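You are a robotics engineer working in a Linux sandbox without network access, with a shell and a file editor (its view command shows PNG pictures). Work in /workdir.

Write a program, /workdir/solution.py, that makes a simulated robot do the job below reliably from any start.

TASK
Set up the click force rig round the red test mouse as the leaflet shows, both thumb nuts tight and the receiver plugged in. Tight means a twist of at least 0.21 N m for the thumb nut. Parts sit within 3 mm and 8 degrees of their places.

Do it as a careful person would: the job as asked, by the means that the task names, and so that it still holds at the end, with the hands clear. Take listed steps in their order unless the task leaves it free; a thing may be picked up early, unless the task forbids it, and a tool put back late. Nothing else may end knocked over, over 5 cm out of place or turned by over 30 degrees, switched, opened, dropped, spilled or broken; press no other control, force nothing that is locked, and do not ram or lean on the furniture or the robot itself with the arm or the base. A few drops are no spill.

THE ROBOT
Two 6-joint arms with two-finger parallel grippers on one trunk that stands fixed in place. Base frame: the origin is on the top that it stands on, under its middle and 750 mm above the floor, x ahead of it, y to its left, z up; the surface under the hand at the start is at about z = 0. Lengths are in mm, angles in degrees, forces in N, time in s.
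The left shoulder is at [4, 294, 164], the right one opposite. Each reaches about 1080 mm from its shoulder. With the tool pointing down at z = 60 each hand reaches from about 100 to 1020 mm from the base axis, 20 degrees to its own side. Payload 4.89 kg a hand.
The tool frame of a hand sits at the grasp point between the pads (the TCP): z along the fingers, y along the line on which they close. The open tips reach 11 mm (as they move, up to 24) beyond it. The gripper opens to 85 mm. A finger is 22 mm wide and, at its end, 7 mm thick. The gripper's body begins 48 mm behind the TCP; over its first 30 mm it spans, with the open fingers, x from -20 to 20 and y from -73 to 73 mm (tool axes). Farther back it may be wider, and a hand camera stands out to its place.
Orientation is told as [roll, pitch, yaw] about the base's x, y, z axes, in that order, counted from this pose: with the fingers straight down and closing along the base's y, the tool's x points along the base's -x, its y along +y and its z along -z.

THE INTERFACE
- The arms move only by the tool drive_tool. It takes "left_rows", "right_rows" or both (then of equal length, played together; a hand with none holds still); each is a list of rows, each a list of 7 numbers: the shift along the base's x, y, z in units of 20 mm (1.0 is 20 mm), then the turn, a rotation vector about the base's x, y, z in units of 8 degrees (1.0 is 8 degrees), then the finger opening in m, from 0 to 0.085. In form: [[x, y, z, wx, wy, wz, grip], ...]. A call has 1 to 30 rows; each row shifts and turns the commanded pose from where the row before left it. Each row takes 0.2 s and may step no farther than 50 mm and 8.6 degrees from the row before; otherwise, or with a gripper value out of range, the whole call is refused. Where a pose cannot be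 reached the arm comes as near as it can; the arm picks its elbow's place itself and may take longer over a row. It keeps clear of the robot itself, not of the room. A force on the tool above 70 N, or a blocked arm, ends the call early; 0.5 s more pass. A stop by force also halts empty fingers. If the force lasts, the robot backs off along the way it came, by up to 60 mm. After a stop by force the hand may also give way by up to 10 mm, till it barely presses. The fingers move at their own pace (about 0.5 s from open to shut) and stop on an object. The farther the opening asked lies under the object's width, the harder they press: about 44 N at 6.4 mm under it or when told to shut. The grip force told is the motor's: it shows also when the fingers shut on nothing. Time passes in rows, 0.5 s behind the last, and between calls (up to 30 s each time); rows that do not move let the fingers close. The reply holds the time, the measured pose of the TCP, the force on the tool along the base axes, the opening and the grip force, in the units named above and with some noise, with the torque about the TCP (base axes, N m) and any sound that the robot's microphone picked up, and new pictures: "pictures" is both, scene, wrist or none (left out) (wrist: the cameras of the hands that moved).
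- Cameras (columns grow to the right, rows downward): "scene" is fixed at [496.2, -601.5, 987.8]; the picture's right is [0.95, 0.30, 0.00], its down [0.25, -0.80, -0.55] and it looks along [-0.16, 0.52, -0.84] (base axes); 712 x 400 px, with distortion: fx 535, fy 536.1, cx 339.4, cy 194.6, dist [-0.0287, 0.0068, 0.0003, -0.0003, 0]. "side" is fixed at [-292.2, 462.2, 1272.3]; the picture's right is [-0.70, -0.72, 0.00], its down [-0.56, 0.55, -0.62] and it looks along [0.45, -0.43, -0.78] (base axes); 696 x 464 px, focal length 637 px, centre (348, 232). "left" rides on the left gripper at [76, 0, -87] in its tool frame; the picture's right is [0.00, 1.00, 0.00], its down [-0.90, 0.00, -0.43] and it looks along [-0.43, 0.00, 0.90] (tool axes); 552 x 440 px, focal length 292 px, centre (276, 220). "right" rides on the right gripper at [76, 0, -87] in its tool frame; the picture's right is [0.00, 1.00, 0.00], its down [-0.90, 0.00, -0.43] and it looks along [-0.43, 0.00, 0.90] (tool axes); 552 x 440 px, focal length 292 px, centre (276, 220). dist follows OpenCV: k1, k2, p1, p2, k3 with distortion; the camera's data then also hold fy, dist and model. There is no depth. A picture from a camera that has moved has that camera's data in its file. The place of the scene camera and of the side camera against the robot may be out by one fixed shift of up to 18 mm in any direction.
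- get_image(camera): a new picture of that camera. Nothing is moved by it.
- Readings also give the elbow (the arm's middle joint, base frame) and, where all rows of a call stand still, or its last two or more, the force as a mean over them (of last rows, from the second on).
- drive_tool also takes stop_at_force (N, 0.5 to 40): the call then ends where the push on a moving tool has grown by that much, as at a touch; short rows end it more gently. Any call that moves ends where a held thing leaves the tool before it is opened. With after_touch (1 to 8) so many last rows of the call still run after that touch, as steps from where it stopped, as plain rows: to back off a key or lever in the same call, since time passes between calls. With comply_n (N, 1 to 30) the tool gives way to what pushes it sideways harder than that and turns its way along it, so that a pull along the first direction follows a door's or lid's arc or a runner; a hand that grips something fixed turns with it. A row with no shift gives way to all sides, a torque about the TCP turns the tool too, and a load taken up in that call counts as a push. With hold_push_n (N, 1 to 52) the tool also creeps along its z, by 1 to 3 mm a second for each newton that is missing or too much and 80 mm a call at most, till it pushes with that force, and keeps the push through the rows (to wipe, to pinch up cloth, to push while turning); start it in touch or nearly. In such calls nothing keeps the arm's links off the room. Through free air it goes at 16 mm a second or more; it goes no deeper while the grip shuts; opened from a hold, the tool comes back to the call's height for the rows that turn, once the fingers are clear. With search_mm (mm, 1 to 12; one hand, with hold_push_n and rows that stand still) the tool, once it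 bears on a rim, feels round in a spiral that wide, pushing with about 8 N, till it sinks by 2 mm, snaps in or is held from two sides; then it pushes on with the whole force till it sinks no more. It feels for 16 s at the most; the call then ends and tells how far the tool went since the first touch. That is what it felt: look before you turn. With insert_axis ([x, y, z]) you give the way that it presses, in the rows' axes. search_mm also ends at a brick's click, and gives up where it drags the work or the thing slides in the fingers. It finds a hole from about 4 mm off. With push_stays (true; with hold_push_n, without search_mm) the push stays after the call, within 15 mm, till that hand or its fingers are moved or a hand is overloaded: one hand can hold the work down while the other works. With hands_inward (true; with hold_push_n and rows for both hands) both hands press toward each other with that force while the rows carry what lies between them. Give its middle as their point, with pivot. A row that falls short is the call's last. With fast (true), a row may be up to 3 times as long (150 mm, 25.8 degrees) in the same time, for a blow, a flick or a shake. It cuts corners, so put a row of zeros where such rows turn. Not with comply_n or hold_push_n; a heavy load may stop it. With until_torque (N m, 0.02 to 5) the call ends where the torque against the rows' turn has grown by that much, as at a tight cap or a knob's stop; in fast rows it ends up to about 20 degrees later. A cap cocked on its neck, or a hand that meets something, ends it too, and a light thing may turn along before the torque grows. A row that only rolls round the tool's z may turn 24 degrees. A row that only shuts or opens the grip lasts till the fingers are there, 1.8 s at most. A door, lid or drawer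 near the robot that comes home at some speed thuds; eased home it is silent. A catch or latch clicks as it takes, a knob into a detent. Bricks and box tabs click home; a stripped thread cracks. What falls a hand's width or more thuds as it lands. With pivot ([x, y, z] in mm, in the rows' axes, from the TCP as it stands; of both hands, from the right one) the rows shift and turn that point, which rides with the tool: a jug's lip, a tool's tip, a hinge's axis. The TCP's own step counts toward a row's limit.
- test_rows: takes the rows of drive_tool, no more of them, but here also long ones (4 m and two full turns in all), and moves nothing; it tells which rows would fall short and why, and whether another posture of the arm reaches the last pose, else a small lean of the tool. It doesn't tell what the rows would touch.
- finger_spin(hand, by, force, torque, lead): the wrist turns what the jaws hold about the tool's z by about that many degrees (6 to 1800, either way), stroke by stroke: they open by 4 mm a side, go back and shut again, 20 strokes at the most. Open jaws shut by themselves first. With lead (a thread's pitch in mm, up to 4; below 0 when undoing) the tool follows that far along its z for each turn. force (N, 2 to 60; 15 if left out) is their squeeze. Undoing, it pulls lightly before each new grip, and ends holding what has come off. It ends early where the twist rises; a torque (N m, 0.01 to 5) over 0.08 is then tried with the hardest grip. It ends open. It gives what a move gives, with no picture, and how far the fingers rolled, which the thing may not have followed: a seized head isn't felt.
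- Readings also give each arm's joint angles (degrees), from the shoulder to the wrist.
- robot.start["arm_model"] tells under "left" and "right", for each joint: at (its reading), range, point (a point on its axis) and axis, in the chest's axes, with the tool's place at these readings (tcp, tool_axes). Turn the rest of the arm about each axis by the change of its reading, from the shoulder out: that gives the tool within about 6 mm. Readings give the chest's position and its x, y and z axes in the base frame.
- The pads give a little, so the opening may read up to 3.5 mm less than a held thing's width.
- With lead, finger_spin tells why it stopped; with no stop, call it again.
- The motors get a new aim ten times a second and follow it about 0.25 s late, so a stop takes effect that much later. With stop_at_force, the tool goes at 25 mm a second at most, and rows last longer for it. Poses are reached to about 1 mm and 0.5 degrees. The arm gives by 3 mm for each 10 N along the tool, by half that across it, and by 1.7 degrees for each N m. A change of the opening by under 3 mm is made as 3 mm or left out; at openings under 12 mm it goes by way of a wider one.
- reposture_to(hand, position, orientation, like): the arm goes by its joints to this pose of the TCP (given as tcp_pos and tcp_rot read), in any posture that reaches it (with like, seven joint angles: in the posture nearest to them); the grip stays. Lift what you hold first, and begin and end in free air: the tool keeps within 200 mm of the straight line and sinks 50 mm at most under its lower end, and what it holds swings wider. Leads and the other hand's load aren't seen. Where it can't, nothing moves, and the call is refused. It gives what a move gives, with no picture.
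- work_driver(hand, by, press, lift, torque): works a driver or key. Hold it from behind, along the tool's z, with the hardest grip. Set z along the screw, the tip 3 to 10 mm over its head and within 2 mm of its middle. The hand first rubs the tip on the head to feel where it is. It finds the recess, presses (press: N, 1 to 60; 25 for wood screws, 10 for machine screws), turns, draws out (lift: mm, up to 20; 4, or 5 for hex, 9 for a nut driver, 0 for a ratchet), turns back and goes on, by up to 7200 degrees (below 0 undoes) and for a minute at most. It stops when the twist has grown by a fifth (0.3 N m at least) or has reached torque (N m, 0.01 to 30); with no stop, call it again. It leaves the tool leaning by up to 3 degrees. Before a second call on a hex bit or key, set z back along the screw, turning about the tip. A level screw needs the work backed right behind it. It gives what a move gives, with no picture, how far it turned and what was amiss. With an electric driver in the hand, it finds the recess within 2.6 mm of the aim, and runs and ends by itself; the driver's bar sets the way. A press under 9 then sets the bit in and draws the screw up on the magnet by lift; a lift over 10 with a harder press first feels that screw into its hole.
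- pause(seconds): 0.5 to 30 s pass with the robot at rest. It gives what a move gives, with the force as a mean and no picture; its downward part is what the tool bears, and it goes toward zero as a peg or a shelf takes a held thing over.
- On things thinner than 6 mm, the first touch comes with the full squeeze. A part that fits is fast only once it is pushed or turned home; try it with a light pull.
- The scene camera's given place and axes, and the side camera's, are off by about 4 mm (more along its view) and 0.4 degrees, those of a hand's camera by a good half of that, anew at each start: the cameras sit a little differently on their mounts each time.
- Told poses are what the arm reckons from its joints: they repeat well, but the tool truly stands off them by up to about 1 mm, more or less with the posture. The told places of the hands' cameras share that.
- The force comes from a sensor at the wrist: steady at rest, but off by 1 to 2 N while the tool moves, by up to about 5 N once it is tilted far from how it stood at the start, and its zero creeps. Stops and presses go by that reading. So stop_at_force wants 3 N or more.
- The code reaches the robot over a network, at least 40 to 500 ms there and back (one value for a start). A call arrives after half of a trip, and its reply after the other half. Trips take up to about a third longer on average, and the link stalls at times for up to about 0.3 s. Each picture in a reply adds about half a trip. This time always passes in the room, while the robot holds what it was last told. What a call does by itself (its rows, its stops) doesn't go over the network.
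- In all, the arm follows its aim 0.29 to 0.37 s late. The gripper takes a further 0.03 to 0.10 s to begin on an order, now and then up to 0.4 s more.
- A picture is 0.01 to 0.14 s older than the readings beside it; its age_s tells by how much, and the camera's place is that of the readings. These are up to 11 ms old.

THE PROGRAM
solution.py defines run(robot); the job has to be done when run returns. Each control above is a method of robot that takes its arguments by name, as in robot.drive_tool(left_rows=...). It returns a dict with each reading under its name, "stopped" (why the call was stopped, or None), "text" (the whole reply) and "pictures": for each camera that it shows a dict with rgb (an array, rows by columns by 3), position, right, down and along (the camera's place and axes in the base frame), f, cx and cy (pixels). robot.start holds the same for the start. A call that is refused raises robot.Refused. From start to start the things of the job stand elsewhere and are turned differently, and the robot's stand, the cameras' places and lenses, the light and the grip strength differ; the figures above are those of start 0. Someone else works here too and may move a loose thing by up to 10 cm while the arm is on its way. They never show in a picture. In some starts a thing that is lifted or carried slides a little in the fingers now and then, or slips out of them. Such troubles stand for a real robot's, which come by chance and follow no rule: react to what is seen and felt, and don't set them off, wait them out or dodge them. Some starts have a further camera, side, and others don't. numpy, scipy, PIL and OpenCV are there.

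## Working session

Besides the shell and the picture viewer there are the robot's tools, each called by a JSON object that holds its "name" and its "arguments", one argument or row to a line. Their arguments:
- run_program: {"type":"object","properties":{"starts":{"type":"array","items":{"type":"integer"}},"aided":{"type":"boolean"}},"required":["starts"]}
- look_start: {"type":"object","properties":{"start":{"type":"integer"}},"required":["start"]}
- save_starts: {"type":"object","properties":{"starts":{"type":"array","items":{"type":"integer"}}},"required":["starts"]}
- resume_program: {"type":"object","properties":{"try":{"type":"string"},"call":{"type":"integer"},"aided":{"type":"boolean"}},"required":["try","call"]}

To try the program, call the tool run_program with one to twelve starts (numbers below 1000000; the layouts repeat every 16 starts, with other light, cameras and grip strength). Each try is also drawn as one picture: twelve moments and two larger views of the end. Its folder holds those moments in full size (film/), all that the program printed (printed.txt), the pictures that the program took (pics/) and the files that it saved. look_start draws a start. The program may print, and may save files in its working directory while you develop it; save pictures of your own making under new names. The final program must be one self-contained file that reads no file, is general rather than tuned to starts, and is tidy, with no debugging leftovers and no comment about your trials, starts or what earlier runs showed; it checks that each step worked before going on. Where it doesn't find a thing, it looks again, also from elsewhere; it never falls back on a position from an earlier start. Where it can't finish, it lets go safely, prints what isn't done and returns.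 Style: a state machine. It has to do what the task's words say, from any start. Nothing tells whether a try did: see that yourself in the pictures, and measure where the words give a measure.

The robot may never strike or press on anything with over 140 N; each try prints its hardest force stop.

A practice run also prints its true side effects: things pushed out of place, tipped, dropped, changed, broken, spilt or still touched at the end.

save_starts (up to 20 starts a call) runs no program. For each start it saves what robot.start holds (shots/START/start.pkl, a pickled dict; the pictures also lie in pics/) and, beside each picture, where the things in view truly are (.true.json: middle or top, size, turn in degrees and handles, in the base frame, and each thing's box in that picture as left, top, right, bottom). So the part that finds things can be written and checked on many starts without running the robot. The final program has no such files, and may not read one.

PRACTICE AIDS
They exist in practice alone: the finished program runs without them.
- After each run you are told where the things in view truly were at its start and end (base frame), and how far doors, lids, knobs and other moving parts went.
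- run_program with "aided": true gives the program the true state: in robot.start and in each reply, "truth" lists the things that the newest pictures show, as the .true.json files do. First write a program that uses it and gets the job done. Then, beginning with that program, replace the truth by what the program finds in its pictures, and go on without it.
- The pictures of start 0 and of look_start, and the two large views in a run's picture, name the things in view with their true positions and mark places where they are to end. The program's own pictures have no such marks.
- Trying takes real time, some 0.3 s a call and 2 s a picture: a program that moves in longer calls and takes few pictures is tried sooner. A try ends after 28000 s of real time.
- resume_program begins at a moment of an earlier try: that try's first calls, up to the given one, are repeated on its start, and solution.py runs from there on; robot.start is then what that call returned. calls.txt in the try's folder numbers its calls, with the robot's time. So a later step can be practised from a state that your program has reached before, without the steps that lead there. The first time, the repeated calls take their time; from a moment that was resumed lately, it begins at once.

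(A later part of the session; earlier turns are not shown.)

{"name": "run_program", "arguments": {
  "starts": [1601,1603,1605,1606,1612,1613,1614,1615],
  "aided": true
}}

```text
start 1601: the program ran to its end; ended at 2749 s after 1479 calls; force stops 0; side effects: none; picture: runs/040_start1601/film.png
truly, at the start (base frame, mm): locating pin middle [542.0, 189.0, 14.0], turned 64.0 degrees; locating pin middle [487.0, 369.0, 14.0], turned 83.0 degrees; locating pin middle [348.0, 163.0, 14.0], turned -44.0 degrees; locating pin middle [481.0, 8.0, 14.0], turned -85.0 degrees; red test mouse middle [401.0, 69.0, 16.0], turned -68.0 degrees; guide bridge middle [167.0, -419.0, 6.0], turned -70.0 degrees; spacer middle [599.0, 223.0, 20.0], turned 47.0 degrees; guide bush middle [323.0, 331.0, 10.0], turned 91.0 degrees; plunger middle [191.0, 231.0, 8.0], turned -74.0 degrees; ring weight middle [285.0, -414.0, 9.0], turned -106.0 degrees; spacer middle [289.0, 285.0, 20.0], turned -98.0 degrees; guide bush middle [227.0, -22.0, 10.0], turned 123.0 degrees; plunger middle [157.0, -41.0, 8.0], turned -177.0 degrees; ring weight middle [185.0, -221.0, 9.0], turned -4.0 degrees; red receiver middle [292.0, -229.0, 26.0], turned -72.0 degrees; thumb nut middle [386.0, -314.0, 8.0], turned 83.0 degrees
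truly, at the end (base frame, mm): locating pin middle [312.0, -108.0, 19.0], turned -71.0 degrees; locating pin middle [402.0, -107.0, 19.0], turned 38.0 degrees; locating pin middle [401.0, -53.0, 19.0], turned -59.0 degrees; locating pin middle [312.0, -51.0, 20.0], turned -79.0 degrees; red test mouse middle [355.0, -79.0, 30.0], turned -89.0 degrees; guide bridge middle [385.0, -80.0, 60.0], turned 90.0 degrees; guide bush middle [385.0, -65.0, 65.0], turned 92.0 degrees; plunger middle [386.0, -65.0, 74.0], turned -39.0 degrees; ring weight middle [384.0, -97.0, 92.0], turned 22.0 degrees; spacer middle [385.0, -2.0, 34.0], turned -98.0 degrees; plunger middle [385.0, -96.0, 73.0], turned 173.0 degrees; ring weight middle [386.0, -65.0, 93.0], turned 23.0 degrees; red receiver middle [322.0, -157.0, 38.0], turned -90.0 degrees; thumb nut middle [385.0, -2.0, 73.0], turned 54.0 degrees; thumb nut middle [385.0, -158.0, 73.0], turned -160.0 degrees; white battery cover middle [410.0, -595.0, 15.0], turned -85.0 degrees
The rig is set up.
1479 calls real 2517 cpu 231

start 1603: the program ran to its end; ended at 2959 s after 1529 calls; force stops 0; side effects: none; picture: runs/040_start1603/film.png
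truly, at the start (base frame, mm): locating pin middle [441.0, 105.0, 14.0], turned -110.0 degrees; locating pin middle [423.0, 312.0, 14.0], turned 7.0 degrees; locating pin middle [141.0, 76.0, 14.0], turned -21.0 degrees; locating pin middle [131.0, 213.0, 14.0], turned 89.0 degrees; red test mouse middle [363.0, 68.0, 16.0], turned 82.0 degrees; guide bridge middle [424.0, -276.0, 6.0], turned -79.0 degrees; spacer middle [145.0, 167.0, 20.0], turned -1.0 degrees; guide bush middle [158.0, 249.0, 10.0], turned 37.0 degrees; plunger middle [70.0, 151.0, 8.0], turned 32.0 degrees; ring weight middle [254.0, -424.0, 9.0], turned 77.0 degrees; spacer middle [378.0, 158.0, 20.0], turned -152.0 degrees; guide bush middle [268.0, 337.0, 10.0], turned 81.0 degrees; plunger middle [167.0, -146.0, 8.0], turned -53.0 degrees; ring weight middle [362.0, -314.0, 9.0], turned -75.0 degrees; red receiver middle [278.0, -293.0, 26.0], turned -73.0 degrees; thumb nut middle [507.0, -312.0, 8.0], turned 109.0 degrees
truly, at the end (base frame, mm): locating pin middle [352.0, -53.0, 19.0], turned -8.0 degrees; locating pin middle [262.0, -52.0, 19.0], turned -20.0 degrees; locating pin middle [262.0, -108.0, 19.0], turned 89.0 degrees; red test mouse middle [307.0, -81.0, 30.0], turned -89.0 degrees; guide bridge middle [334.0, -80.0, 60.0], turned -90.0 degrees; spacer middle [335.0, -158.0, 34.0], turned -6.0 degrees; guide bush middle [335.0, -65.0, 65.0], turned 22.0 degrees; plunger middle [335.0, -64.0, 74.0], turned -52.0 degrees; ring weight middle [336.0, -64.0, 93.0], turned -24.0 degrees; spacer middle [336.0, -2.0, 34.0], turned -157.0 degrees; guide bush middle [335.0, -96.0, 65.0], turned 112.0 degrees; plunger middle [336.0, -97.0, 74.0], turned 154.0 degrees; ring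 weight middle [336.0, -97.0, 93.0], turned -36.0 degrees; red receiver middle [272.0, -158.0, 38.0], turned -91.0 degrees; thumb nut middle [335.0, -2.0, 73.0], turned 87.0 degrees; thumb nut middle [335.0, -158.0, 73.0], turned 15.0 degrees
The rig is set up.
1529 calls real 2843 cpu 324

start 1605: the program ran to its end; ended at 3251 s after 1477 calls; force stops 0; side effects: none; picture: runs/040_start1605/film.png
truly, at the start (base frame, mm): locating pin middle [459.0, 211.0, 14.0], turned -10.0 degrees; locating pin middle [353.0, 72.0, 14.0], turned 105.0 degrees; locating pin middle [253.0, -25.0, 14.0], turned -175.0 degrees; locating pin middle [191.0, -2.0, 14.0], turned 80.0 degrees; red test mouse middle [425.0, 117.0, 16.0], turned -155.0 degrees; guide bridge middle [442.0, -374.0, 6.0], turned -146.0 degrees; spacer middle [399.0, 273.0, 20.0], turned 37.0 degrees; guide bush middle [400.0, 209.0, 10.0], turned -55.0 degrees; plunger middle [365.0, 346.0, 8.0], turned 49.0 degrees; spacer middle [112.0, 44.0, 20.0], turned 170.0 degrees; guide bush middle [205.0, 136.0, 10.0], turned -2.0 degrees; plunger middle [248.0, -137.0, 8.0], turned 55.0 degrees; ring weight middle [288.0, -311.0, 9.0], turned -147.0 degrees; red receiver middle [206.0, -219.0, 26.0], turned -95.0 degrees; thumb nut middle [427.0, -261.0, 8.0], turned 117.0 degrees; thumb nut middle [330.0, -239.0, 8.0], turned 175.0 degrees
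truly, at the end (base frame, mm): locating pin middle [402.0, -53.0, 19.0], turned -24.0 degrees; locating pin middle [312.0, -108.0, 19.0], turned 46.0 degrees; locating pin middle [312.0, -52.0, 19.0], turned -174.0 degrees; locating pin middle [401.0, -106.0, 19.0], turned 50.0 degrees; red test mouse middle [356.0, -80.0, 30.0], turned -89.0 degrees; guide bridge middle [384.0, -80.0, 60.0], turned -90.0 degrees; spacer middle [385.0, -1.0, 34.0], turned 36.0 degrees; guide bush middle [385.0, -64.0, 65.0], turned -68.0 degrees; plunger middle [385.0, -96.0, 74.0], turned 137.0 degrees; ring weight middle [386.0, -64.0, 93.0], turned 24.0 degrees; spacer middle [385.0, -158.0, 34.0], turned 170.0 degrees; guide bush middle [385.0, -95.0, 65.0], turned 113.0 degrees; plunger middle [386.0, -64.0, 74.0], turned 53.0 degrees; ring weight middle [384.0, -97.0, 93.0], turned 126.0 degrees; red receiver middle [322.0, -158.0, 38.0], turned -90.0 degrees; thumb nut middle [385.0, -158.0, 73.0], turned 86.0 degrees
The rig is set up.
1477 calls real 2881 cpu 233

start 1606: the program ran to its end; ended at 2719 s after 1536 calls; force stops 0; side effects: none; picture: runs/040_start1606/film.png
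truly, at the start (base frame, mm): locating pin middle [190.0, 158.0, 14.0], turned -31.0 degrees; locating pin middle [49.0, 61.0, 14.0], turned -22.0 degrees; locating pin middle [43.0, 123.0, 14.0], turned 29.0 degrees; locating pin middle [390.0, 90.0, 14.0], turned 106.0 degrees; red test mouse middle [224.0, 452.0, 16.0], turned -127.0 degrees; guide bridge middle [354.0, -259.0, 6.0], turned -70.0 degrees; spacer middle [500.0, 266.0, 20.0], turned 178.0 degrees; guide bush middle [333.0, 208.0, 10.0], turned 139.0 degrees; plunger middle [127.0, 86.0, 8.0], turned -91.0 degrees; ring weight middle [-1.0, -75.0, 9.0], turned 112.0 degrees; spacer middle [368.0, 406.0, 20.0], turned 67.0 degrees; guide bush middle [155.0, 13.0, 10.0], turned 10.0 degrees; plunger middle [330.0, 299.0, 8.0], turned 169.0 degrees; ring weight middle [154.0, -102.0, 9.0], turned 155.0 degrees; red receiver middle [236.0, -214.0, 26.0], turned -61.0 degrees; thumb nut middle [79.0, -302.0, 8.0], turned -22.0 degrees
truly, at the end (base frame, mm): locating pin middle [302.0, -6.0, 19.0], turned -31.0 degrees; locating pin middle [212.0, 48.0, 19.0], turned -22.0 degrees; locating pin middle [213.0, -8.0, 19.0], turned 30.0 degrees; red test mouse middle [256.0, 21.0, 30.0], turned -89.0 degrees; guide bridge middle [285.0, 20.0, 60.0], turned -90.0 degrees; spacer middle [285.0, 98.0, 34.0], turned 41.0 degrees; guide bush middle [286.0, 5.0, 65.0], turned 112.0 degrees; plunger middle [286.0, 5.0, 73.0], turned -169.0 degrees; ring weight middle [287.0, 6.0, 92.0], turned -96.0 degrees; spacer middle [284.0, -58.0, 34.0], turned 67.0 degrees; guide bush middle [285.0, 35.0, 65.0], turned 158.0 degrees; plunger middle [286.0, 35.0, 74.0], turned 65.0 degrees; ring weight middle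 [285.0, 35.0, 93.0], turned -115.0 degrees; red receiver middle [222.0, -58.0, 38.0], turned -90.0 degrees; thumb nut middle [285.0, -58.0, 73.0], turned -46.0 degrees; thumb nut middle [285.0, 98.0, 73.0], turned 85.0 degrees
The rig is set up.
1536 calls real 2603 cpu 246

start 1612: the program ran to its end; ended at 2811 s after 1439 calls; force stops 0; side effects: none; picture: runs/040_start1612/film.png
truly, at the start (base frame, mm): locating pin middle [576.0, 297.0, 14.0], turned 124.0 degrees; locating pin middle [211.0, 174.0, 14.0], turned -99.0 degrees; locating pin middle [215.0, 56.0, 14.0], turned -77.0 degrees; locating pin middle [140.0, 258.0, 14.0], turned -60.0 degrees; red test mouse middle [416.0, 211.0, 16.0], turned -67.0 degrees; guide bridge middle [257.0, -280.0, 6.0], turned 132.0 degrees; spacer middle [517.0, 350.0, 20.0], turned 100.0 degrees; guide bush middle [468.0, 333.0, 10.0], turned -128.0 degrees; plunger middle [449.0, 156.0, 8.0], turned -133.0 degrees; ring weight middle [467.0, 18.0, 9.0], turned -96.0 degrees; spacer middle [393.0, 367.0, 20.0], turned -113.0 degrees; guide bush middle [209.0, 214.0, 10.0], turned 73.0 degrees; plunger middle [188.0, 377.0, 8.0], turned 70.0 degrees; ring weight middle [447.0, -140.0, 9.0], turned 113.0 degrees; red receiver middle [378.0, -118.0, 26.0], turned -91.0 degrees; thumb nut middle [380.0, -348.0, 8.0], turned -137.0 degrees
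truly, at the end (base frame, mm): locating pin middle [402.0, 46.0, 19.0], turned 34.0 degrees; locating pin middle [312.0, -8.0, 19.0], turned -54.0 degrees; locating pin middle [312.0, 48.0, 19.0], turned -77.0 degrees; locating pin middle [401.0, -7.0, 19.0], turned 30.0 degrees; red test mouse middle [357.0, 20.0, 30.0], turned -90.0 degrees; guide bridge middle [385.0, 20.0, 60.0], turned 90.0 degrees; spacer middle [386.0, 98.0, 34.0], turned 101.0 degrees; guide bush middle [385.0, 35.0, 65.0], turned -112.0 degrees; plunger middle [386.0, 35.0, 74.0], turned -37.0 degrees; ring weight middle [386.0, 35.0, 93.0], turned -97.0 degrees; spacer middle [385.0, -59.0, 34.0], turned -113.0 degrees; guide bush middle [385.0, 5.0, 65.0], turned -4.0 degrees; plunger middle [385.0, 5.0, 74.0], turned 144.0 degrees; ring weight middle [386.0, 4.0, 93.0], turned 113.0 degrees; red receiver middle [322.0, -58.0, 38.0], turned -90.0 degrees; thumb nut middle [385.0, 98.0, 73.0], turned -167.0 degrees
The rig is set up.
1439 calls real 2555 cpu 212

start 1613: the program ran to its end; ended at 3070 s after 1630 calls; force stops 0; side effects: none; picture: runs/040_start1613/film.png
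truly, at the start (base frame, mm): locating pin middle [198.0, 246.0, 14.0], turned 31.0 degrees; locating pin middle [449.0, 288.0, 14.0], turned 82.0 degrees; locating pin middle [234.0, 131.0, 14.0], turned 170.0 degrees; locating pin middle [125.0, 225.0, 14.0], turned -32.0 degrees; red test mouse middle [448.0, 220.0, 16.0], turned 82.0 degrees; guide bridge middle [398.0, -158.0, 6.0], turned -4.0 degrees; spacer middle [58.0, 253.0, 20.0], turned -35.0 degrees; guide bush middle [198.0, -30.0, 10.0], turned 61.0 degrees; plunger middle [542.0, 317.0, 8.0], turned 109.0 degrees; ring weight middle [499.0, -285.0, 9.0], turned -56.0 degrees; spacer middle [451.0, 83.0, 20.0], turned 149.0 degrees; guide bush middle [440.0, 457.0, 10.0], turned -18.0 degrees; plunger middle [407.0, 392.0, 8.0], turned 76.0 degrees; ring weight middle [482.0, -41.0, 9.0], turned 134.0 degrees; red receiver middle [210.0, -122.0, 26.0], turned -68.0 degrees; thumb nut middle [504.0, -363.0, 8.0], turned 128.0 degrees
truly, at the end (base frame, mm): locating pin middle [313.0, 48.0, 19.0], turned 38.0 degrees; locating pin middle [402.0, 46.0, 19.0], turned 63.0 degrees; locating pin middle [312.0, -8.0, 19.0], turned 123.0 degrees; locating pin middle [401.0, -7.0, 19.0], turned 72.0 degrees; red test mouse middle [355.0, 20.0, 30.0], turned -88.0 degrees; guide bridge middle [384.0, 20.0, 60.0], turned 90.0 degrees; spacer middle [385.0, 99.0, 34.0], turned -36.0 degrees; guide bush middle [385.0, 36.0, 65.0], turned 68.0 degrees; plunger middle [384.0, 4.0, 74.0], turned 157.0 degrees; ring weight middle [384.0, 3.0, 93.0], turned 21.0 degrees; guide bush middle [385.0, 5.0, 66.0], turned 161.0 degrees; plunger middle [385.0, 36.0, 74.0], turned 62.0 degrees; ring weight middle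 [386.0, 37.0, 92.0], turned 20.0 degrees; red receiver middle [322.0, -58.0, 38.0], turned -90.0 degrees; thumb nut middle [385.0, -58.0, 73.0], turned 106.0 degrees; thumb nut middle [385.0, 98.0, 73.0], turned 138.0 degrees
The rig is set up.
1630 calls real 2891 cpu 270

start 1614: the program ran to its end; ended at 2942 s after 1430 calls; force stops 0; side effects: none; picture: runs/040_start1614/film.png
truly, at the start (base frame, mm): locating pin middle [326.0, 201.0, 14.0], turned -128.0 degrees; locating pin middle [384.0, 205.0, 14.0], turned 143.0 degrees; locating pin middle [148.0, 77.0, 14.0], turned -111.0 degrees; locating pin middle [440.0, 218.0, 14.0], turned -167.0 degrees; red test mouse middle [143.0, -27.0, 16.0], turned -88.0 degrees; guide bridge middle [346.0, -470.0, 6.0], turned -90.0 degrees; spacer middle [403.0, -114.0, 20.0], turned -171.0 degrees; guide bush middle [218.0, 299.0, 10.0], turned 63.0 degrees; plunger middle [490.0, 175.0, 8.0], turned -102.0 degrees; ring weight middle [377.0, -337.0, 9.0], turned 90.0 degrees; spacer middle [231.0, 234.0, 20.0], turned -148.0 degrees; guide bush middle [379.0, -9.0, 10.0], turned -34.0 degrees; plunger middle [109.0, -119.0, 8.0], turned 110.0 degrees; ring weight middle [407.0, -267.0, 9.0], turned 65.0 degrees; red receiver middle [254.0, -298.0, 26.0], turned -93.0 degrees; thumb nut middle [472.0, -450.0, 8.0], turned -174.0 degrees
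truly, at the end (base frame, mm): locating pin middle [352.0, -104.0, 19.0], turned -143.0 degrees; locating pin middle [352.0, -157.0, 19.0], turned 98.0 degrees; locating pin middle [262.0, -158.0, 19.0], turned -111.0 degrees; locating pin middle [262.0, -102.0, 19.0], turned -167.0 degrees; red test mouse middle [305.0, -131.0, 30.0], turned -90.0 degrees; guide bridge middle [334.0, -130.0, 60.0], turned -90.0 degrees; spacer middle [335.0, -52.0, 34.0], turned -171.0 degrees; guide bush middle [335.0, -114.0, 65.0], turned 67.0 degrees; plunger middle [335.0, -113.0, 74.0], turned 84.0 degrees; ring weight middle [336.0, -113.0, 92.0], turned -172.0 degrees; spacer middle [335.0, -208.0, 34.0], turned -146.0 degrees; guide bush middle [335.0, -145.0, 65.0], turned 23.0 degrees; plunger middle [336.0, -146.0, 74.0], turned -172.0 degrees; ring weight middle [335.0, -148.0, 93.0], turned 51.0 degrees; red receiver middle [272.0, -208.0, 38.0], turned -90.0 degrees; thumb nut middle [335.0, -208.0, 73.0], turned 178.0 degrees
The rig is set up.
1430 calls real 2626 cpu 232

start 1615: the program ran to its end; ended at 2754 s after 1423 calls; force stops 0; side effects: none; picture: runs/040_start1615/film.png
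truly, at the start (base frame, mm): locating pin middle [536.0, 252.0, 14.0], turned 40.0 degrees; locating pin middle [233.0, -107.0, 14.0], turned -18.0 degrees; locating pin middle [166.0, -71.0, 14.0], turned -23.0 degrees; locating pin middle [556.0, 211.0, 14.0], turned -59.0 degrees; red test mouse middle [416.0, 134.0, 16.0], turned -15.0 degrees; guide bridge middle [568.0, -396.0, 6.0], turned -27.0 degrees; spacer middle [389.0, 291.0, 20.0], turned 48.0 degrees; guide bush middle [98.0, 64.0, 10.0], turned -5.0 degrees; plunger middle [170.0, -223.0, 8.0], turned -6.0 degrees; ring weight middle [232.0, -169.0, 9.0], turned 167.0 degrees; spacer middle [306.0, 332.0, 20.0], turned -88.0 degrees; guide bush middle [212.0, -6.0, 10.0], turned -91.0 degrees; plunger middle [173.0, 157.0, 8.0], turned 84.0 degrees; ring weight middle [450.0, -194.0, 9.0], turned 17.0 degrees; red receiver middle [236.0, -265.0, 26.0], turned -81.0 degrees; thumb nut middle [356.0, -246.0, 8.0], turned -142.0 degrees
truly, at the end (base frame, mm): locating pin middle [312.0, -52.0, 19.0], turned -18.0 degrees; locating pin middle [312.0, -108.0, 19.0], turned -22.0 degrees; red test mouse middle [356.0, -81.0, 30.0], turned -91.0 degrees; guide bridge middle [384.0, -80.0, 60.0], turned 90.0 degrees; spacer middle [385.0, -158.0, 34.0], turned 47.0 degrees; guide bush middle [385.0, -95.0, 65.0], turned -22.0 degrees; plunger middle [386.0, -96.0, 74.0], turned 158.0 degrees; ring weight middle [386.0, -64.0, 92.0], turned 53.0 degrees; spacer middle [385.0, -2.0, 34.0], turned -90.0 degrees; guide bush middle [385.0, -65.0, 65.0], turned -90.0 degrees; plunger middle [385.0, -65.0, 74.0], turned 94.0 degrees; ring weight middle [386.0, -97.0, 93.0], turned -124.0 degrees;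 red receiver middle [322.0, -158.0, 38.0], turned -90.0 degrees; thumb nut middle [385.0, -2.0, 73.0], turned -168.0 degrees; thumb nut middle [385.0, -158.0, 73.0], turned 39.0 degrees; white battery cover middle [410.0, -595.0, 15.0], turned -85.0 degrees
The rig is set up.
1423 calls real 2560 cpu 229
```

```bash
cd /workdir && ls && ls runs | tail -20 && grep -H " RES" runs/040*/notes.txt | cut -c1-220 | head -150
```

```text
__pycache__
a.txt
b.txt
build.sh
d1.py
dev.py
e1.py
e2.py
e3.py
e4.py
e5.py
e6.py
e7.py
ed.py
final.sh
g1.py
k2.npy
m1.py
m2.py
m3.py
m4.py
m5.py
m6.py
m7.py
m8.py
m9.py
meas.py
mk.py
mont.py
n1.py
n2.py
n3.py
n4.py
n5.py
n6.py
n7.py
n8.py
n9.py
nb.sh
nt.sh
o.png
p1.py
p2.py
p3.py
pics
q1.py
q2.py
q3.py
r1.py
r2.py
runs
scenes
shots
slid.py
solution.py
src
src_b18
src_b20
src_b25
src_b26
src_b35
src_old
start0
t1.py
t2.py
top.py
tp.sh
u1.py
u2.py
u3.py
u4.py
u5.py
v
w1.py
w10.py
w11.py
w12.py
w2.py
w3.py
w4.py
w5.py
w6.py
w7.py
w8.py
w9.py
x1.py
x10.py
x11.py
x12.py
x13.py
x14.py
x2.py
x3.py
x4.py
x5.py
x6.py
x7.py
x8.py
x9.py
xlib.py
xm.py
xq.py
xrec.py
xs.py
036_start1603
036_start1604
036_start1605
036_start1606
036_start1607
036_start1608
036_start1609
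036_start1610
036_start1611
037_start1603
038_start1603
039_start0
040_start1601
040_start1603
040_start1605
040_start1606
040_start1612
040_start1613
040_start1614
040_start1615
runs/040_start1601/notes.txt:537  RES 1 0.7 56.0 l [-0.57  0.32] [0.5 1.3 1.5] [1.2 1.8 0.3] ok 285,-414,9/-106/0 386,-64,93/-7/1
runs/040_start1601/notes.txt:571  RES 2 0.7 15.0 l [-0.54  0.2 ] [ 0.7 -0.2  3. ] [ 1.2 -1.2  1.2] ok 386,-96,94/-136/3 386,-64,93/-7/1
runs/040_start1601/notes.txt:581  RES 1 0.7 56.0 l [-0.57  0.32] [ 0.7 -0.2  3. ] [0.9 1.5 0.2] ok 386,-96,94/-136/3 386,-64,93/-7/1
runs/040_start1601/notes.txt:769  RES 1 0.7 15.0 l [-0.57  0.32] [ 1.1  0.8 -0.7] [ 1.6  1.6 -0.3] ok 387,-64,93/-127/2 180,-81,9/-7/0
runs/040_start1601/notes.txt:802  RES 2 1.0 15.0 l [-0.54  0.2 ] [ 0.9 -0.4  1.6] [ 0.9 -0.5 -0.5] ok 387,-64,93/-127/2 386,-95,93/-35/1
runs/040_start1601/notes.txt:812  RES 1 0.7 15.0 l [-0.57  0.32] [ 0.9 -0.4  1.6] [ 1.6  1.6 -0.6] ok 387,-64,93/-127/2 386,-95,93/-35/1
runs/040_start1601/notes.txt:988  RES 1 1.0 35.0 l [-0.57  0.32] [0.2 1.3 0.3] [ 0.2  1.2 -0.3] ok 385,-64,93/143/1 401,-280,9/-35/0
runs/040_start1601/notes.txt:1021  RES 2 1.0 56.0 r [-0.54  0.2 ] [-0.4 -1.3  0.4] [-0.8 -1.5  0.1] ok 385,-64,93/143/1 384,-96,93/56/0
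runs/040_start1601/notes.txt:1031  RES 1 1.0 35.0 r [-0.57  0.32] [-0.4 -1.3  0.4] [ 0.   1.2 -0.1] ok 385,-64,93/143/1 384,-96,93/56/0
runs/040_start1601/notes.txt:1218  RES 1 0.7 35.0 l [-0.57  0.32] [0.4 1.4 1.6] [1.5 1.4 0.3] ok 387,-64,93/52/3 401,-281,9/57/0
runs/040_start1601/notes.txt:1249  RES 2 0.4 56.0 l [-0.54  0.2 ] [-0.3 -0.8  1.3] [ 1.3 -1.5  0.3] ok 387,-64,93/52/3 386,-96,93/23/4
runs/040_start1601/notes.txt:1259  RES 1 0.7 35.0 l [-0.57  0.32] [-0.3 -0.8  1.3] [1.6 1.2 0.3] ok 387,-64,93/52/3 386,-96,93/23/4
runs/040_start1601/notes.txt:1437  RES 1 0.7 15.0 l [-0.57  0.32] [ 0.8  0.5 -0.7] [ 0.8  0.3 -0.1] ok 181,-80,9/53/0 386,-65,93/23/1
runs/040_start1601/notes.txt:1468  RES 2 0.7 35.0 l [-0.54  0.2 ] [ 0.1 -1.2  0.4] [-1.  -2.3 -0.2] ok 384,-97,92/22/2 386,-65,93/23/1
runs/040_start1601/notes.txt:1478  RES 1 0.7 15.0 l [-0.57  0.32] [ 0.1 -1.2  0.4] [ 0.8  0.4 -0.3] ok 384,-97,92/22/2 386,-65,93/23/1
runs/040_start1603/notes.txt:584  RES 1 0.7 15.0 l [-0.58 -0.22] [ 0.1 -0.7  1.6] [0.7 1.4 0.4] ok 254,-424,9/77/0 336,-64,93/-84/2
runs/040_start1603/notes.txt:615  RES 2 1.0 15.0 l [-0.58 -0.45] [ 0.1 -0.3  2.4] [-1.8 -1.6 -0.3] ok 333,-96,93/47/3 335,-64,93/-84/2
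runs/040_start1603/notes.txt:625  RES 1 0.7 15.0 l [-0.58 -0.22] [ 0.1 -0.3  2.4] [0.2 1.5 0.2] ok 333,-96,93/47/3 335,-64,93/-84/2
runs/040_start1603/notes.txt:799  RES 1 0.7 56.0 l [-0.58 -0.22] [0.3 1.1 1.2] [ 0.5  0.9 -0.7] ok 336,-65,93/-37/1 130,-99,9/-83/0
runs/040_start1603/notes.txt:828  RES 2 0.7 56.0 l [-0.58 -0.45] [ 0.6 -1.7 -0. ] [ 0.6 -1.5 -0.6] ok 336,-65,93/-37/1 336,-96,93/-83/0
runs/040_start1603/notes.txt:838  RES 1 0.7 56.0 l [-0.58 -0.22] [ 0.6 -1.7 -0. ] [ 0.5  1.  -0.4] ok 336,-65,93/-37/1 336,-96,93/-83/0
runs/040_start1603/notes.txt:1034  RES 1 1.0 35.0 r [-0.58 -0.22] [0.3 0.6 1. ] [0.1 0.5 0.1] ok 335,-65,93/68/1 390,-279,9/-81/0
runs/040_start1603/notes.txt:1066  RES 2 1.0 35.0 r [-0.58 -0.45] [ 0.6 -1.8  2. ] [ 1.  -2.3  0.1] ok 335,-65,93/68/1 336,-97,93/11/1
runs/040_start1603/notes.txt:1076  RES 1 1.0 35.0 r [-0.58 -0.22] [ 0.6 -1.8  2. ] [0.1 0.3 0.1] ok 335,-65,93/68/1 336,-97,93/11/1
runs/040_start1603/notes.txt:1262  RES 1 1.0 15.0 l [-0.58 -0.22] [ 0.6 -0.2  0.5] [-4.1  1.9 -1.1] BAD 331,-64,92/70/6 390,-278,9/24/0
runs/040_start1603/notes.txt:1293  RES 2 0.7 35.0 l [-0.58 -0.45] [ 0.3 -0.8  0.9] [-1.   5.1 -0.2] BAD 330,-64,92/70/7 334,-89,92/-6/8
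runs/040_start1603/notes.txt:1303  RES 1 1.0 15.0 l [-0.58 -0.22] [ 0.3 -0.8  0.9] [-4.7  1.5 -0.4] BAD 330,-64,92/70/7 334,-89,92/-6/8
runs/040_start1603/notes.txt:1487  RES 1 0.7 56.0 l [-0.58 -0.22] [0.  0.9 1. ] [0.6 1.8 0. ] ok 336,-64,93/-24/3 388,-281,9/-7/0
runs/040_start1603/notes.txt:1518  RES 2 0.4 56.0 l [-0.58 -0.45] [ 0.8 -1.5  0.4] [ 1.1 -2.5  0.4] BAD 336,-64,93/-24/2 336,-97,93/-36/2
runs/040_start1603/notes.txt:1528  RES 1 0.7 56.0 l [-0.58 -0.22] [ 0.8 -1.5  0.4] [0.3 1.5 0.1] ok 336,-64,93/-24/2 336,-97,93/-36/2
runs/040_start1605/notes.txt:516  RES 1 0.4 56.0 l [-0.66  0.26] [0.3 1.  0.9] [0.6 0.1 0.6] ok 386,-65,93/165/1 288,-311,9/-147/0
runs/040_start1605/notes.txt:548  RES 2 0.7 56.0 l [-0.68  0.03] [ 0.1 -1.8  1.2] [ 0.7 -3.   0.7] BAD 386,-65,93/165/1 386,-98,93/-177/4
runs/040_start1605/notes.txt:558  RES 1 0.4 56.0 l [-0.66  0.26] [ 0.1 -1.8  1.2] [0.6 0.  0.4] ok 386,-65,93/165/1 386,-98,93/-177/4
runs/040_start1605/notes.txt:768  RES 1 0.7 15.0 l [-0.66  0.26] [0.8 1.1 0.8] [1.2 2.1 0.5] ok 179,-79,9/157/0 386,-64,93/98/2
runs/040_start1605/notes.txt:800  RES 2 1.0 56.0 l [-0.68  0.03] [ 0.  -0.5  2. ] [-1.1 -1.2  0.9] ok 384,-96,93/112/2 386,-63,93/98/2
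runs/040_start1605/notes.txt:810  RES 1 0.7 15.0 l [-0.66  0.26] [ 0.  -0.5  2. ] [0.7 1.9 0.5] ok 384,-96,93/112/2 386,-63,93/98/2
runs/040_start1605/notes.txt:986  RES 1 1.0 35.0 l [-0.66  0.26] [0.3 1.  0.6] [ 0.2  1.3 -0.1] ok 385,-64,93/112/1 180,-81,9/99/0
runs/040_start1605/notes.txt:1018  RES 2 0.4 15.0 l [-0.68  0.03] [ 0.9 -0.4  1.1] [ 1.4 -1.1  0.1] ok 385,-64,93/112/1 386,-96,93/68/2
runs/040_start1605/notes.txt:1028  RES 1 1.0 35.0 l [-0.66  0.26] [ 0.9 -0.4  1.1] [0.2 1.6 0.2] ok 385,-64,93/112/1 386,-96,93/68/2
runs/040_start1605/notes.txt:1209  RES 1 0.7 35.0 l [-0.66  0.26] [-0.   0.8  0.3] [0.8 0.9 0. ] ok 386,-64,93/22/2 361,-280,9/68/0
runs/040_start1605/notes.txt:1242  RES 2 1.0 56.0 r [-0.68  0.03] [-0.2 -1.5  1.5] [ 0.4 -2.3  0.3] ok 386,-64,93/22/1 385,-97,93/158/2
runs/040_start1605/notes.txt:1252  RES 1 0.7 35.0 r [-0.66  0.26] [-0.2 -1.5  1.5] [0.7 1.1 0.2] ok 386,-64,93/22/1 385,-97,93/158/2
runs/040_start1605/notes.txt:1435  RES 1 0.7 15.0 l [-0.66  0.26] [ 1.1  1.2 -0. ] [ 1.5  1.7 -0.1] ok 387,-64,93/24/2 361,-280,9/158/0
runs/040_start1605/notes.txt:1466  RES 2 0.7 35.0 l [-0.68  0.03] [-0.7 -0.5  1.3] [-1.  -3.  -0.1] BAD 386,-64,93/24/1 384,-97,93/126/3
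runs/040_start1605/notes.txt:1476  RES 1 0.7 15.0 l [-0.66  0.26] [-0.7 -0.5  1.3] [ 1.1  1.8 -0.2] ok 386,-64,93/24/1 384,-97,93/126/3
runs/040_start1606/notes.txt:565  RES 1 0.7 35.0 r [-0.63 -0.38] [0.1 0.9 0.6] [-0.1  1.4  0.3] ok -1,-75,9/112/0 285,36,93/-176/1
runs/040_start1606/notes.txt:600  RES 2 0.4 56.0 l [-0.7  -0.31] [-0.7 -1.5  2.5] [-0.2 -1.3  0.7] ok 285,4,93/112/1 285,36,93/-176/0
runs/040_start1606/notes.txt:610  RES 1 0.7 35.0 l [-0.63 -0.38] [-0.7 -1.5  2.5] [-0.2  1.   0.6] ok 285,4,93/112/1 285,36,93/-176/0
runs/040_start1606/notes.txt:799  RES 1 0.7 15.0 r [-0.63 -0.38] [ 1.  -0.7  0.6] [ 1.4 -0.5  0. ] ok 310,-158,10/-89/90 286,34,93/-175/1
runs/040_start1606/notes.txt:835  RES 2 0.7 35.0 l [-0.7  -0.31] [ 0.6 -0.2  1. ] [ 2.2  3.  -0.1] BAD 287,8,93/174/5 286,34,93/-175/1
runs/040_start1606/notes.txt:845  RES 1 0.7 15.0 l [-0.63 -0.38] [ 0.6 -0.2  1. ] [ 1.2 -1.   0. ] ok 287,8,93/174/5 286,34,93/-175/1
runs/040_start1606/notes.txt:1031  RES 1 0.4 56.0 r [-0.63 -0.38] [0.6 0.6 1.6] [1.5 2.3 0.4] BAD 342,-180,9/174/0 286,37,93/-130/4
runs/040_start1606/notes.txt:1064  RES 2 0.4 56.0 r [-0.7  -0.31] [ 0.6 -0.9  0.7] [ 1.4 -1.1 -0.1] ok 286,4,92/-111/2 286,37,93/-130/3
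runs/040_start1606/notes.txt:1074  RES 1 0.4 56.0 r [-0.63 -0.38] [ 0.6 -0.9  0.7] [1.7 2.2 0. ] BAD 286,4,92/-111/2 286,37,93/-130/3
runs/040_start1606/notes.txt:1263  RES 1 0.7 56.0 r [-0.63 -0.38] [0.9 1.1 1.4] [ 1.5  1.3 -0. ] ok 287,36,93/-127/2 318,221,9/-130/0
runs/040_start1606/notes.txt:1297  RES 2 1.0 15.0 r [-0.7  -0.31] [ 0.2 -1.2  1.5] [ 1.  -1.2 -0.2] ok 287,36,93/-127/2 286,4,92/-102/1
runs/040_start1606/notes.txt:1307  RES 1 0.7 56.0 r [-0.63 -0.38] [ 0.2 -1.2  1.5] [1.6 1.1 0.1] ok 287,36,93/-127/2 286,4,92/-102/1
runs/040_start1606/notes.txt:1493  RES 1 0.4 56.0 r [-0.63 -0.38] [-0.7  1.1  0.8] [0.6 1.  0. ] ok 320,221,9/-126/0 286,35,93/-115/1
runs/040_start1606/notes.txt:1524  RES 2 1.0 15.0 r [-0.7  -0.31] [ 0.6 -0.2  0.1] [ 2.   0.7 -1.2] ok 287,6,92/-96/2 285,35,93/-115/1
runs/040_start1606/notes.txt:1534  RES 1 0.4 56.0 r [-0.63 -0.38] [ 0.6 -0.2  0.1] [0.4 0.8 0.1] ok 287,6,92/-96/2 285,35,93/-115/1
runs/040_start1612/notes.txt:512  RES 1 1.0 56.0 r [-0.73  0.08] [0.1 0.5 0.5] [1.  1.1 0.9] ok 386,35,93/-65/2 447,-140,9/113/0
runs/040_start1612/notes.txt:543  RES 2 1.0 35.0 r [-0.47  0.1 ] [ 0.5 -0.7  0.9] [-0.2 -0.9  0.6] ok 386,35,93/-65/2 385,4,93/82/1
runs/040_start1612/notes.txt:553  RES 1 1.0 56.0 r [-0.73  0.08] [ 0.5 -0.7  0.9] [1.  0.7 0.5] ok 386,35,93/-65/2 385,4,93/82/1
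runs/040_start1612/notes.txt:739  RES 1 0.4 56.0 r [-0.73  0.08] [0.6 1.1 0.7] [1.2 2.1 0.4] ok 179,21,9/-67/0 386,37,93/83/3
runs/040_start1612/notes.txt:771  RES 2 0.4 35.0 r [-0.47  0.1 ] [ 0.8 -0.1  1.8] [0.6 0.1 0.5] ok 386,5,93/-36/1 386,36,93/83/3
runs/040_start1612/notes.txt:781  RES 1 0.4 56.0 r [-0.73  0.08] [ 0.8 -0.1  1.8] [1.4 2.  0.5] ok 386,5,93/-36/1 386,36,93/83/3
runs/040_start1612/notes.txt:958  RES 1 1.0 56.0 r [-0.73  0.08] [0.4 0.8 1.7] [ 0.6  0.7 -0.1] ok 386,35,93/-38/1 180,20,9/82/0
runs/040_start1612/notes.txt:989  RES 2 0.7 15.0 r [-0.47  0.1 ] [1.3 0.2 2.9] [1.2 0.3 0.7] ok 386,35,93/-38/1 386,6,93/112/1
runs/040_start1612/notes.txt:999  RES 1 1.0 56.0 r [-0.73  0.08] [1.3 0.2 2.9] [ 0.7  0.5 -0.1] ok 386,35,93/-38/1 386,6,93/112/1
runs/040_start1612/notes.txt:1181  RES 1 0.7 56.0 r [-0.73  0.08] [0.3 0.9 0.3] [ 1.3 -4.2 -0.1] BAD 179,19,9/-38/0 386,30,92/141/7
runs/040_start1612/notes.txt:1212  RES 2 0.4 56.0 r [-0.47  0.1 ] [ 0.4 -0.7  1.8] [ 0.2 -0.6  0.5] ok 385,5,93/-9/1 386,30,92/141/7
runs/040_start1612/notes.txt:1222  RES 1 0.7 56.0 r [-0.73  0.08] [ 0.4 -0.7  1.8] [ 1.2 -4.6 -0.6] BAD 385,5,93/-9/1 386,30,92/141/7
runs/040_start1612/notes.txt:1399  RES 1 1.0 15.0 l [-0.73  0.08] [0.6 0.7 1. ] [1.1 0.7 0.2] ok 386,35,93/-97/1 180,18,9/142/0
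runs/040_start1612/notes.txt:1428  RES 2 1.0 56.0 l [-0.47  0.1 ] [ 0.6 -1.6  0.9] [ 0.9 -1.1  0.5] ok 386,35,93/-97/1 386,4,93/113/0
runs/040_start1612/notes.txt:1438  RES 1 1.0 15.0 l [-0.73  0.08] [ 0.6 -1.6  0.9] [0.9 0.1 0.4] ok 386,35,93/-97/1 386,4,93/113/0
runs/040_start1613/notes.txt:667  RES 1 0.4 15.0 l [-0.83  0.2 ] [0.5 0.7 2.3] [2.4 2.1 0.3] BAD 499,-285,9/-56/0 387,37,93/48/4
runs/040_start1613/notes.txt:701  RES 2 0.7 56.0 r [-0.67  0.75] [ 0.4 -0.   0.6] [ 0.8 -0.7  0.6] ok 386,5,93/78/2 387,36,93/48/4
runs/040_start1613/notes.txt:711  RES 1 0.4 15.0 r [-0.83  0.2 ] [ 0.4 -0.   0.6] [2.3 1.7 0.3] BAD 386,5,93/78/2 387,36,93/48/4
runs/040_start1613/notes.txt:892  RES 1 0.4 56.0 l [-0.83  0.2 ] [-0.2  1.3  0.6] [1.7 2.8 0. ] BAD 387,37,93/78/4 180,21,9/48/0
runs/040_start1613/notes.txt:924  RES 2 0.7 15.0 l [-0.67  0.75] [0.3 0.2 1. ] [ 1.3 -0.4  0.4] ok 387,37,93/78/4 386,5,93/22/3
runs/040_start1613/notes.txt:934  RES 1 0.4 56.0 l [-0.83  0.2 ] [0.3 0.2 1. ] [ 1.6  2.4 -0.1] BAD 387,37,93/78/4 386,5,93/22/3
runs/040_start1613/notes.txt:1117  RES 1 0.4 56.0 r [-0.83  0.2 ] [0.4 1.4 0.9] [ 1.5  2.7 -0.3] BAD 180,21,9/77/0 387,37,93/23/4
runs/040_start1613/notes.txt:1148  RES 2 0.7 35.0 r [-0.67  0.75] [ 0.6 -0.6  2.8] [ 0.5 -1.4  0.2] ok 385,4,93/113/2 386,37,93/23/4
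runs/040_start1613/notes.txt:1158  RES 1 0.4 56.0 r [-0.83  0.2 ] [ 0.6 -0.6  2.8] [ 1.4  2.7 -0. ] BAD 385,4,93/113/2 386,37,93/23/4
runs/040_start1613/notes.txt:1360  RES 1 1.0 56.0 l [-0.83  0.2 ] [-0.   1.   0.9] [ 1.   1.4 -0.6] ok 360,-180,9/113/0 386,36,93/25/2
runs/040_start1613/notes.txt:1391  RES 2 1.0 35.0 l [-0.67  0.75] [-0.2 -0.4 -0.4] [-1.  -2.1 -0.1] ok 384,4,93/67/3 386,36,93/25/2
runs/040_start1613/notes.txt:1401  RES 1 1.0 56.0 l [-0.83  0.2 ] [-0.2 -0.4 -0.4] [ 0.9  1.6 -0.4] ok 384,4,93/67/3 386,36,93/25/2
runs/040_start1613/notes.txt:1586  RES 1 1.0 35.0 l [-0.83  0.2 ] [0.9 1.6 0.7] [ 1.   2.3 -0.4] ok 359,-179,9/67/0 386,37,92/20/2
runs/040_start1613/notes.txt:1619  RES 2 0.7 15.0 l [-0.67  0.75] [1.1 0.6 0.8] [-1.2 -2.9 -0.6] BAD 384,3,93/21/5 386,37,92/20/2
runs/040_start1613/notes.txt:1629  RES 1 1.0 35.0 l [-0.83  0.2 ] [1.1 0.6 0.8] [ 0.8  2.5 -0.9] BAD 384,3,93/21/5 386,37,92/20/2
runs/040_start1614/notes.txt:502  RES 1 0.7 15.0 r [-0.6   0.24] [0.6 0.7 0.6] [-1.3 -7.2 -3.3] BAD 334,-123,89/91/14 407,-267,9/65/0
runs/040_start1614/notes.txt:534  RES 2 0.4 15.0 r [-0.54  0.17] [ 0.9 -0.3 11.2] [ 1.1 -3.5  0.5] BAD 334,-122,89/91/14 336,-148,93/166/4
runs/040_start1614/notes.txt:544  RES 1 0.7 15.0 r [-0.6   0.24] [ 0.9 -0.3 11.2] [-1.4 -6.9 -3.6] BAD 334,-122,89/91/14 336,-148,93/166/4
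runs/040_start1614/notes.txt:728  RES 1 0.4 56.0 l [-0.6   0.24] [0.4 1.6 2.7] [1.  2.3 0.1] ok 336,-113,93/7/3 371,-329,9/166/0
runs/040_start1614/notes.txt:760  RES 2 0.4 56.0 l [-0.54  0.17] [ 0.9 -1.   1.9] [ 1.9 -2.7  0.4] BAD 336,-113,93/7/2 337,-147,93/136/4
runs/040_start1614/notes.txt:770  RES 1 0.4 56.0 l [-0.6   0.24] [ 0.9 -1.   1.9] [0.9 2.3 0.1] ok 336,-113,93/7/2 337,-147,93/136/4
runs/040_start1614/notes.txt:943  RES 1 1.0 15.0 l [-0.6   0.24] [0.5 0.4 2.4] [ 0.5  0.7 -0.3] ok 336,-115,93/-82/1 370,-330,9/136/0
runs/040_start1614/notes.txt:975  RES 2 0.7 56.0 l [-0.54  0.17] [ 0.  -0.4  0.5] [-0.9 -2.1  0.4] ok 336,-115,92/-82/0 334,-146,93/113/2
runs/040_start1614/notes.txt:985  RES 1 1.0 15.0 l [-0.6   0.24] [ 0.  -0.4  0.5] [ 0.5  0.7 -0.3] ok 336,-115,92/-82/0 334,-146,93/113/2
runs/040_start1614/notes.txt:1164  RES 1 0.7 15.0 l [-0.6   0.24] [ 0.2  0.6 -0.1] [ 0.6  0.8 -0.3] ok 336,-115,92/-82/1 371,-330,9/113/0
runs/040_start1614/notes.txt:1196  RES 2 0.7 15.0 l [-0.54  0.17] [0.7 0.1 1. ] [ 1.2 -0.9  0.7] ok 336,-115,92/-82/1 336,-145,93/81/2
runs/040_start1614/notes.txt:1206  RES 1 0.7 15.0 l [-0.6   0.24] [0.7 0.1 1. ] [ 0.5  0.8 -0.6] ok 336,-115,92/-82/1 336,-145,93/81/2
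runs/040_start1614/notes.txt:1387  RES 1 0.4 56.0 l [-0.6   0.24] [ 0.8  1.9 -0.3] [ 0.9  2.5 -0.5] BAD 336,-113,92/-172/3 371,-330,9/80/0
runs/040_start1614/notes.txt:1419  RES 2 0.4 56.0 l [-0.54  0.17] [-0.3 -1.6  0.7] [ 0.1 -3.1  0.4] BAD 336,-113,92/-172/3 335,-148,93/51/4
runs/040_start1614/notes.txt:1429  RES 1 0.4 56.0 l [-0.6   0.24] [-0.3 -1.6  0.7] [ 0.9  2.7 -0.2] BAD 336,-113,92/-172/3 335,-148,93/51/4
runs/040_start1615/notes.txt:515  RES 1 1.0 35.0 l [-0.56 -0.36] [0.6 1.6 1.2] [0.9 1.6 0.1] ok 232,-169,9/167/0 386,-64,93/-12/2
runs/040_start1615/notes.txt:547  RES 2 0.7 15.0 l [-0.54 -0.46] [ 0.1 -1.2  2.4] [-3.1 -3.   0. ] BAD 382,-97,93/136/4 386,-64,93/-12/1
runs/040_start1615/notes.txt:557  RES 1 1.0 35.0 l [-0.56 -0.36] [ 0.1 -1.2  2.4] [0.7 1.6 0.3] ok 382,-97,93/136/4 386,-64,93/-12/1
runs/040_start1615/notes.txt:735  RES 1 0.7 15.0 l [-0.56 -0.36] [0.9 0.3 1.3] [ 1.5  0.8 -0.1] ok 360,-281,9/137/0 386,-65,93/-8/1
runs/040_start1615/notes.txt:765  RES 2 0.4 35.0 l [-0.54 -0.46] [ 0.9 -0.9  1.3] [ 0.9 -1.2  0.3] ok 386,-96,93/113/1 386,-65,93/-8/1
runs/040_start1615/notes.txt:775  RES 1 0.7 15.0 l [-0.56 -0.36] [ 0.9 -0.9  1.3] [ 1.5  1.1 -0.3] ok 386,-96,93/113/1 386,-65,93/-8/1
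runs/040_start1615/notes.txt:945  RES 1 0.7 35.0 l [-0.56 -0.36] [-0.1  0.5  1.7] [ 0.4  0.1 -0.6] ok 361,-279,9/113/0 385,-65,93/-7/1
runs/040_start1615/notes.txt:974  RES 2 1.0 15.0 l [-0.54 -0.46] [ 0.2 -0.3  2.4] [ 0.9 -1.8  0.3] ok 386,-96,93/81/2 385,-65,93/-7/1
runs/040_start1615/notes.txt:984  RES 1 0.7 35.0 l [-0.56 -0.36] [ 0.2 -0.3  2.4] [ 0.4 -0.1 -0.5] ok 386,-96,93/81/2 385,-65,93/-7/1
runs/040_start1615/notes.txt:1162  RES 1 0.4 56.0 l [-0.56 -0.36] [-0.4  0.7  2.4] [-0.5  1.1 -0.4] ok 360,-281,9/80/0 385,-64,93/-95/2
runs/040_start1615/notes.txt:1193  RES 2 0.4 56.0 l [-0.54 -0.46] [ 0.  -1.4  1.9] [ 1.3 -2.4  0.6] BAD 386,-97,93/52/3 384,-65,93/-95/2
runs/040_start1615/notes.txt:1203  RES 1 0.4 56.0 l [-0.56 -0.36] [ 0.  -1.4  1.9] [-0.9  0.9 -0.1] ok 386,-97,93/52/3 384,-65,93/-95/2
runs/040_start1615/notes.txt:1382  RES 1 0.7 56.0 l [-0.56 -0.36] [0.2 0.2 1.4] [ 0.8  1.1 -0.5] ok 386,-64,92/53/2 180,-79,9/-95/0
runs/040_start1615/notes.txt:1412  RES 2 1.0 15.0 l [-0.54 -0.46] [ 0.9 -1.2  1.6] [ 1.1 -2.5 -0.2] BAD 386,-64,92/53/2 386,-97,93/-124/2
runs/040_start1615/notes.txt:1422  RES 1 0.7 56.0 l [-0.56 -0.36] [ 0.9 -1.2  1.6] [ 0.7  0.9 -0.3] ok 386,-64,92/53/2 386,-97,93/-124/2
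```

```bash
cd /workdir && cat x13.py xq.py; cat final.sh build.sh; wc -l src/*
```

```text
RNG=np.random.default_rng();CYC=[0];true0,verify1=Job.true_up,Job.verify;CYCLES=5
def true_up(self):
    for s in self.steps_of('plunger'):s.footing,s.way=RNG.choice([.4,.7,1.0]),RNG.choice([15.,35.,56.])
    return true0(self)
def verify(self):
    st=self.step;fresh=self.trued;nxt=verify1(self)
    if st.kind=='weight' and fresh and LAST and nxt==self.take_off:st.done=True;return self.choose
    return nxt
def inspect(self):
    w=self.steps_of('weight');self.step=w[0];note(0,' AGAIN');verify1(self);CYC[0]+=1;note(0,' TRUE',true_of('bush'),'m',true_of('test mouse'))
    if CYC[0]>=CYCLES:
        for s in w:s.done=True
        return self.finish
    self.reopen_plungers()
    for s in self.steps[13:]:s.done=False;s.failures=0
    return self.choose
Job.true_up,Job.verify,Job.inspect=true_up,verify,inspect
import builtins
def print(*a,**k):
    if 'file' in k or not isinstance(a[0],str) or a[0].startswith(('Not done','The rig')):builtins.print(*a,**k)
def true_of(kind):
    for e in LOG[::-1]:
        if 'truth' in e[2]:return ' '.join('%d,%d,%d/%d/%d'%(*t['centre'],t['yaw'],t['tilt']) for t in e[2]['truth'] if kind in t['name'])
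verify0,release0,sits0=Job.verify,Job.release,sits;LAST={};REL=['']
def sits(part,seat,m):
    if part.kind=='weight':LAST[int(seat[1,3]<JOB[0].scene.fittings['plate'].pose[1,3])+1]=(part.centre-apply(seat,part.shape.centre)).round(1)
    return sits0(part,seat,m)
def release(self):
    if self.step.kind=='weight' and self.plan.seats:REL[0]=(self.hand.load.centre-apply(self.rig@self.step.seat,(0,0,9))).round(1)
    return release0(self)
def verify(self):
    st=self.step;LAST.clear();fresh=self.trued;nxt=verify0(self)
    if st.kind=='weight' and LAST and fresh:note(0,' RES',st.name[-1],float(st.guide.footing),float(st.guide.way),self.hand.side[0],np.round(st.guide.guide.offset[:2],2),REL[0],LAST[int(st.name[-1])],'ok' if st.done else 'BAD',true_of('weight'))
    return nxt
Job.verify,Job.release=verify,release
cd /workdir; cat src/*.py | grep -v '# DEV$' > solution.py; printf '\n\ndef run(robot):\n    Job(robot).run()\n' >> solution.py; python -m py_compile solution.py && wc -l solution.py
cd /workdir; cat src/*.py xrec.py > solution.py; [ -n "$1" ] && echo "RESUME=('$1',$2)" >> solution.py; [ -n "$3" ] && cat $3 >> solution.py; python -m py_compile solution.py
   108 src/10_geometry.py
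    99 src/20_body.py
   226 src/30_shapes.py
   265 src/40_vision.py
    84 src/45_finding.py
   279 src/47_scene.py
   275 src/50_hand.py
   325 src/60_planning.py
   186 src/65_crew.py
   554 src/70_job.py
  2401 total
```

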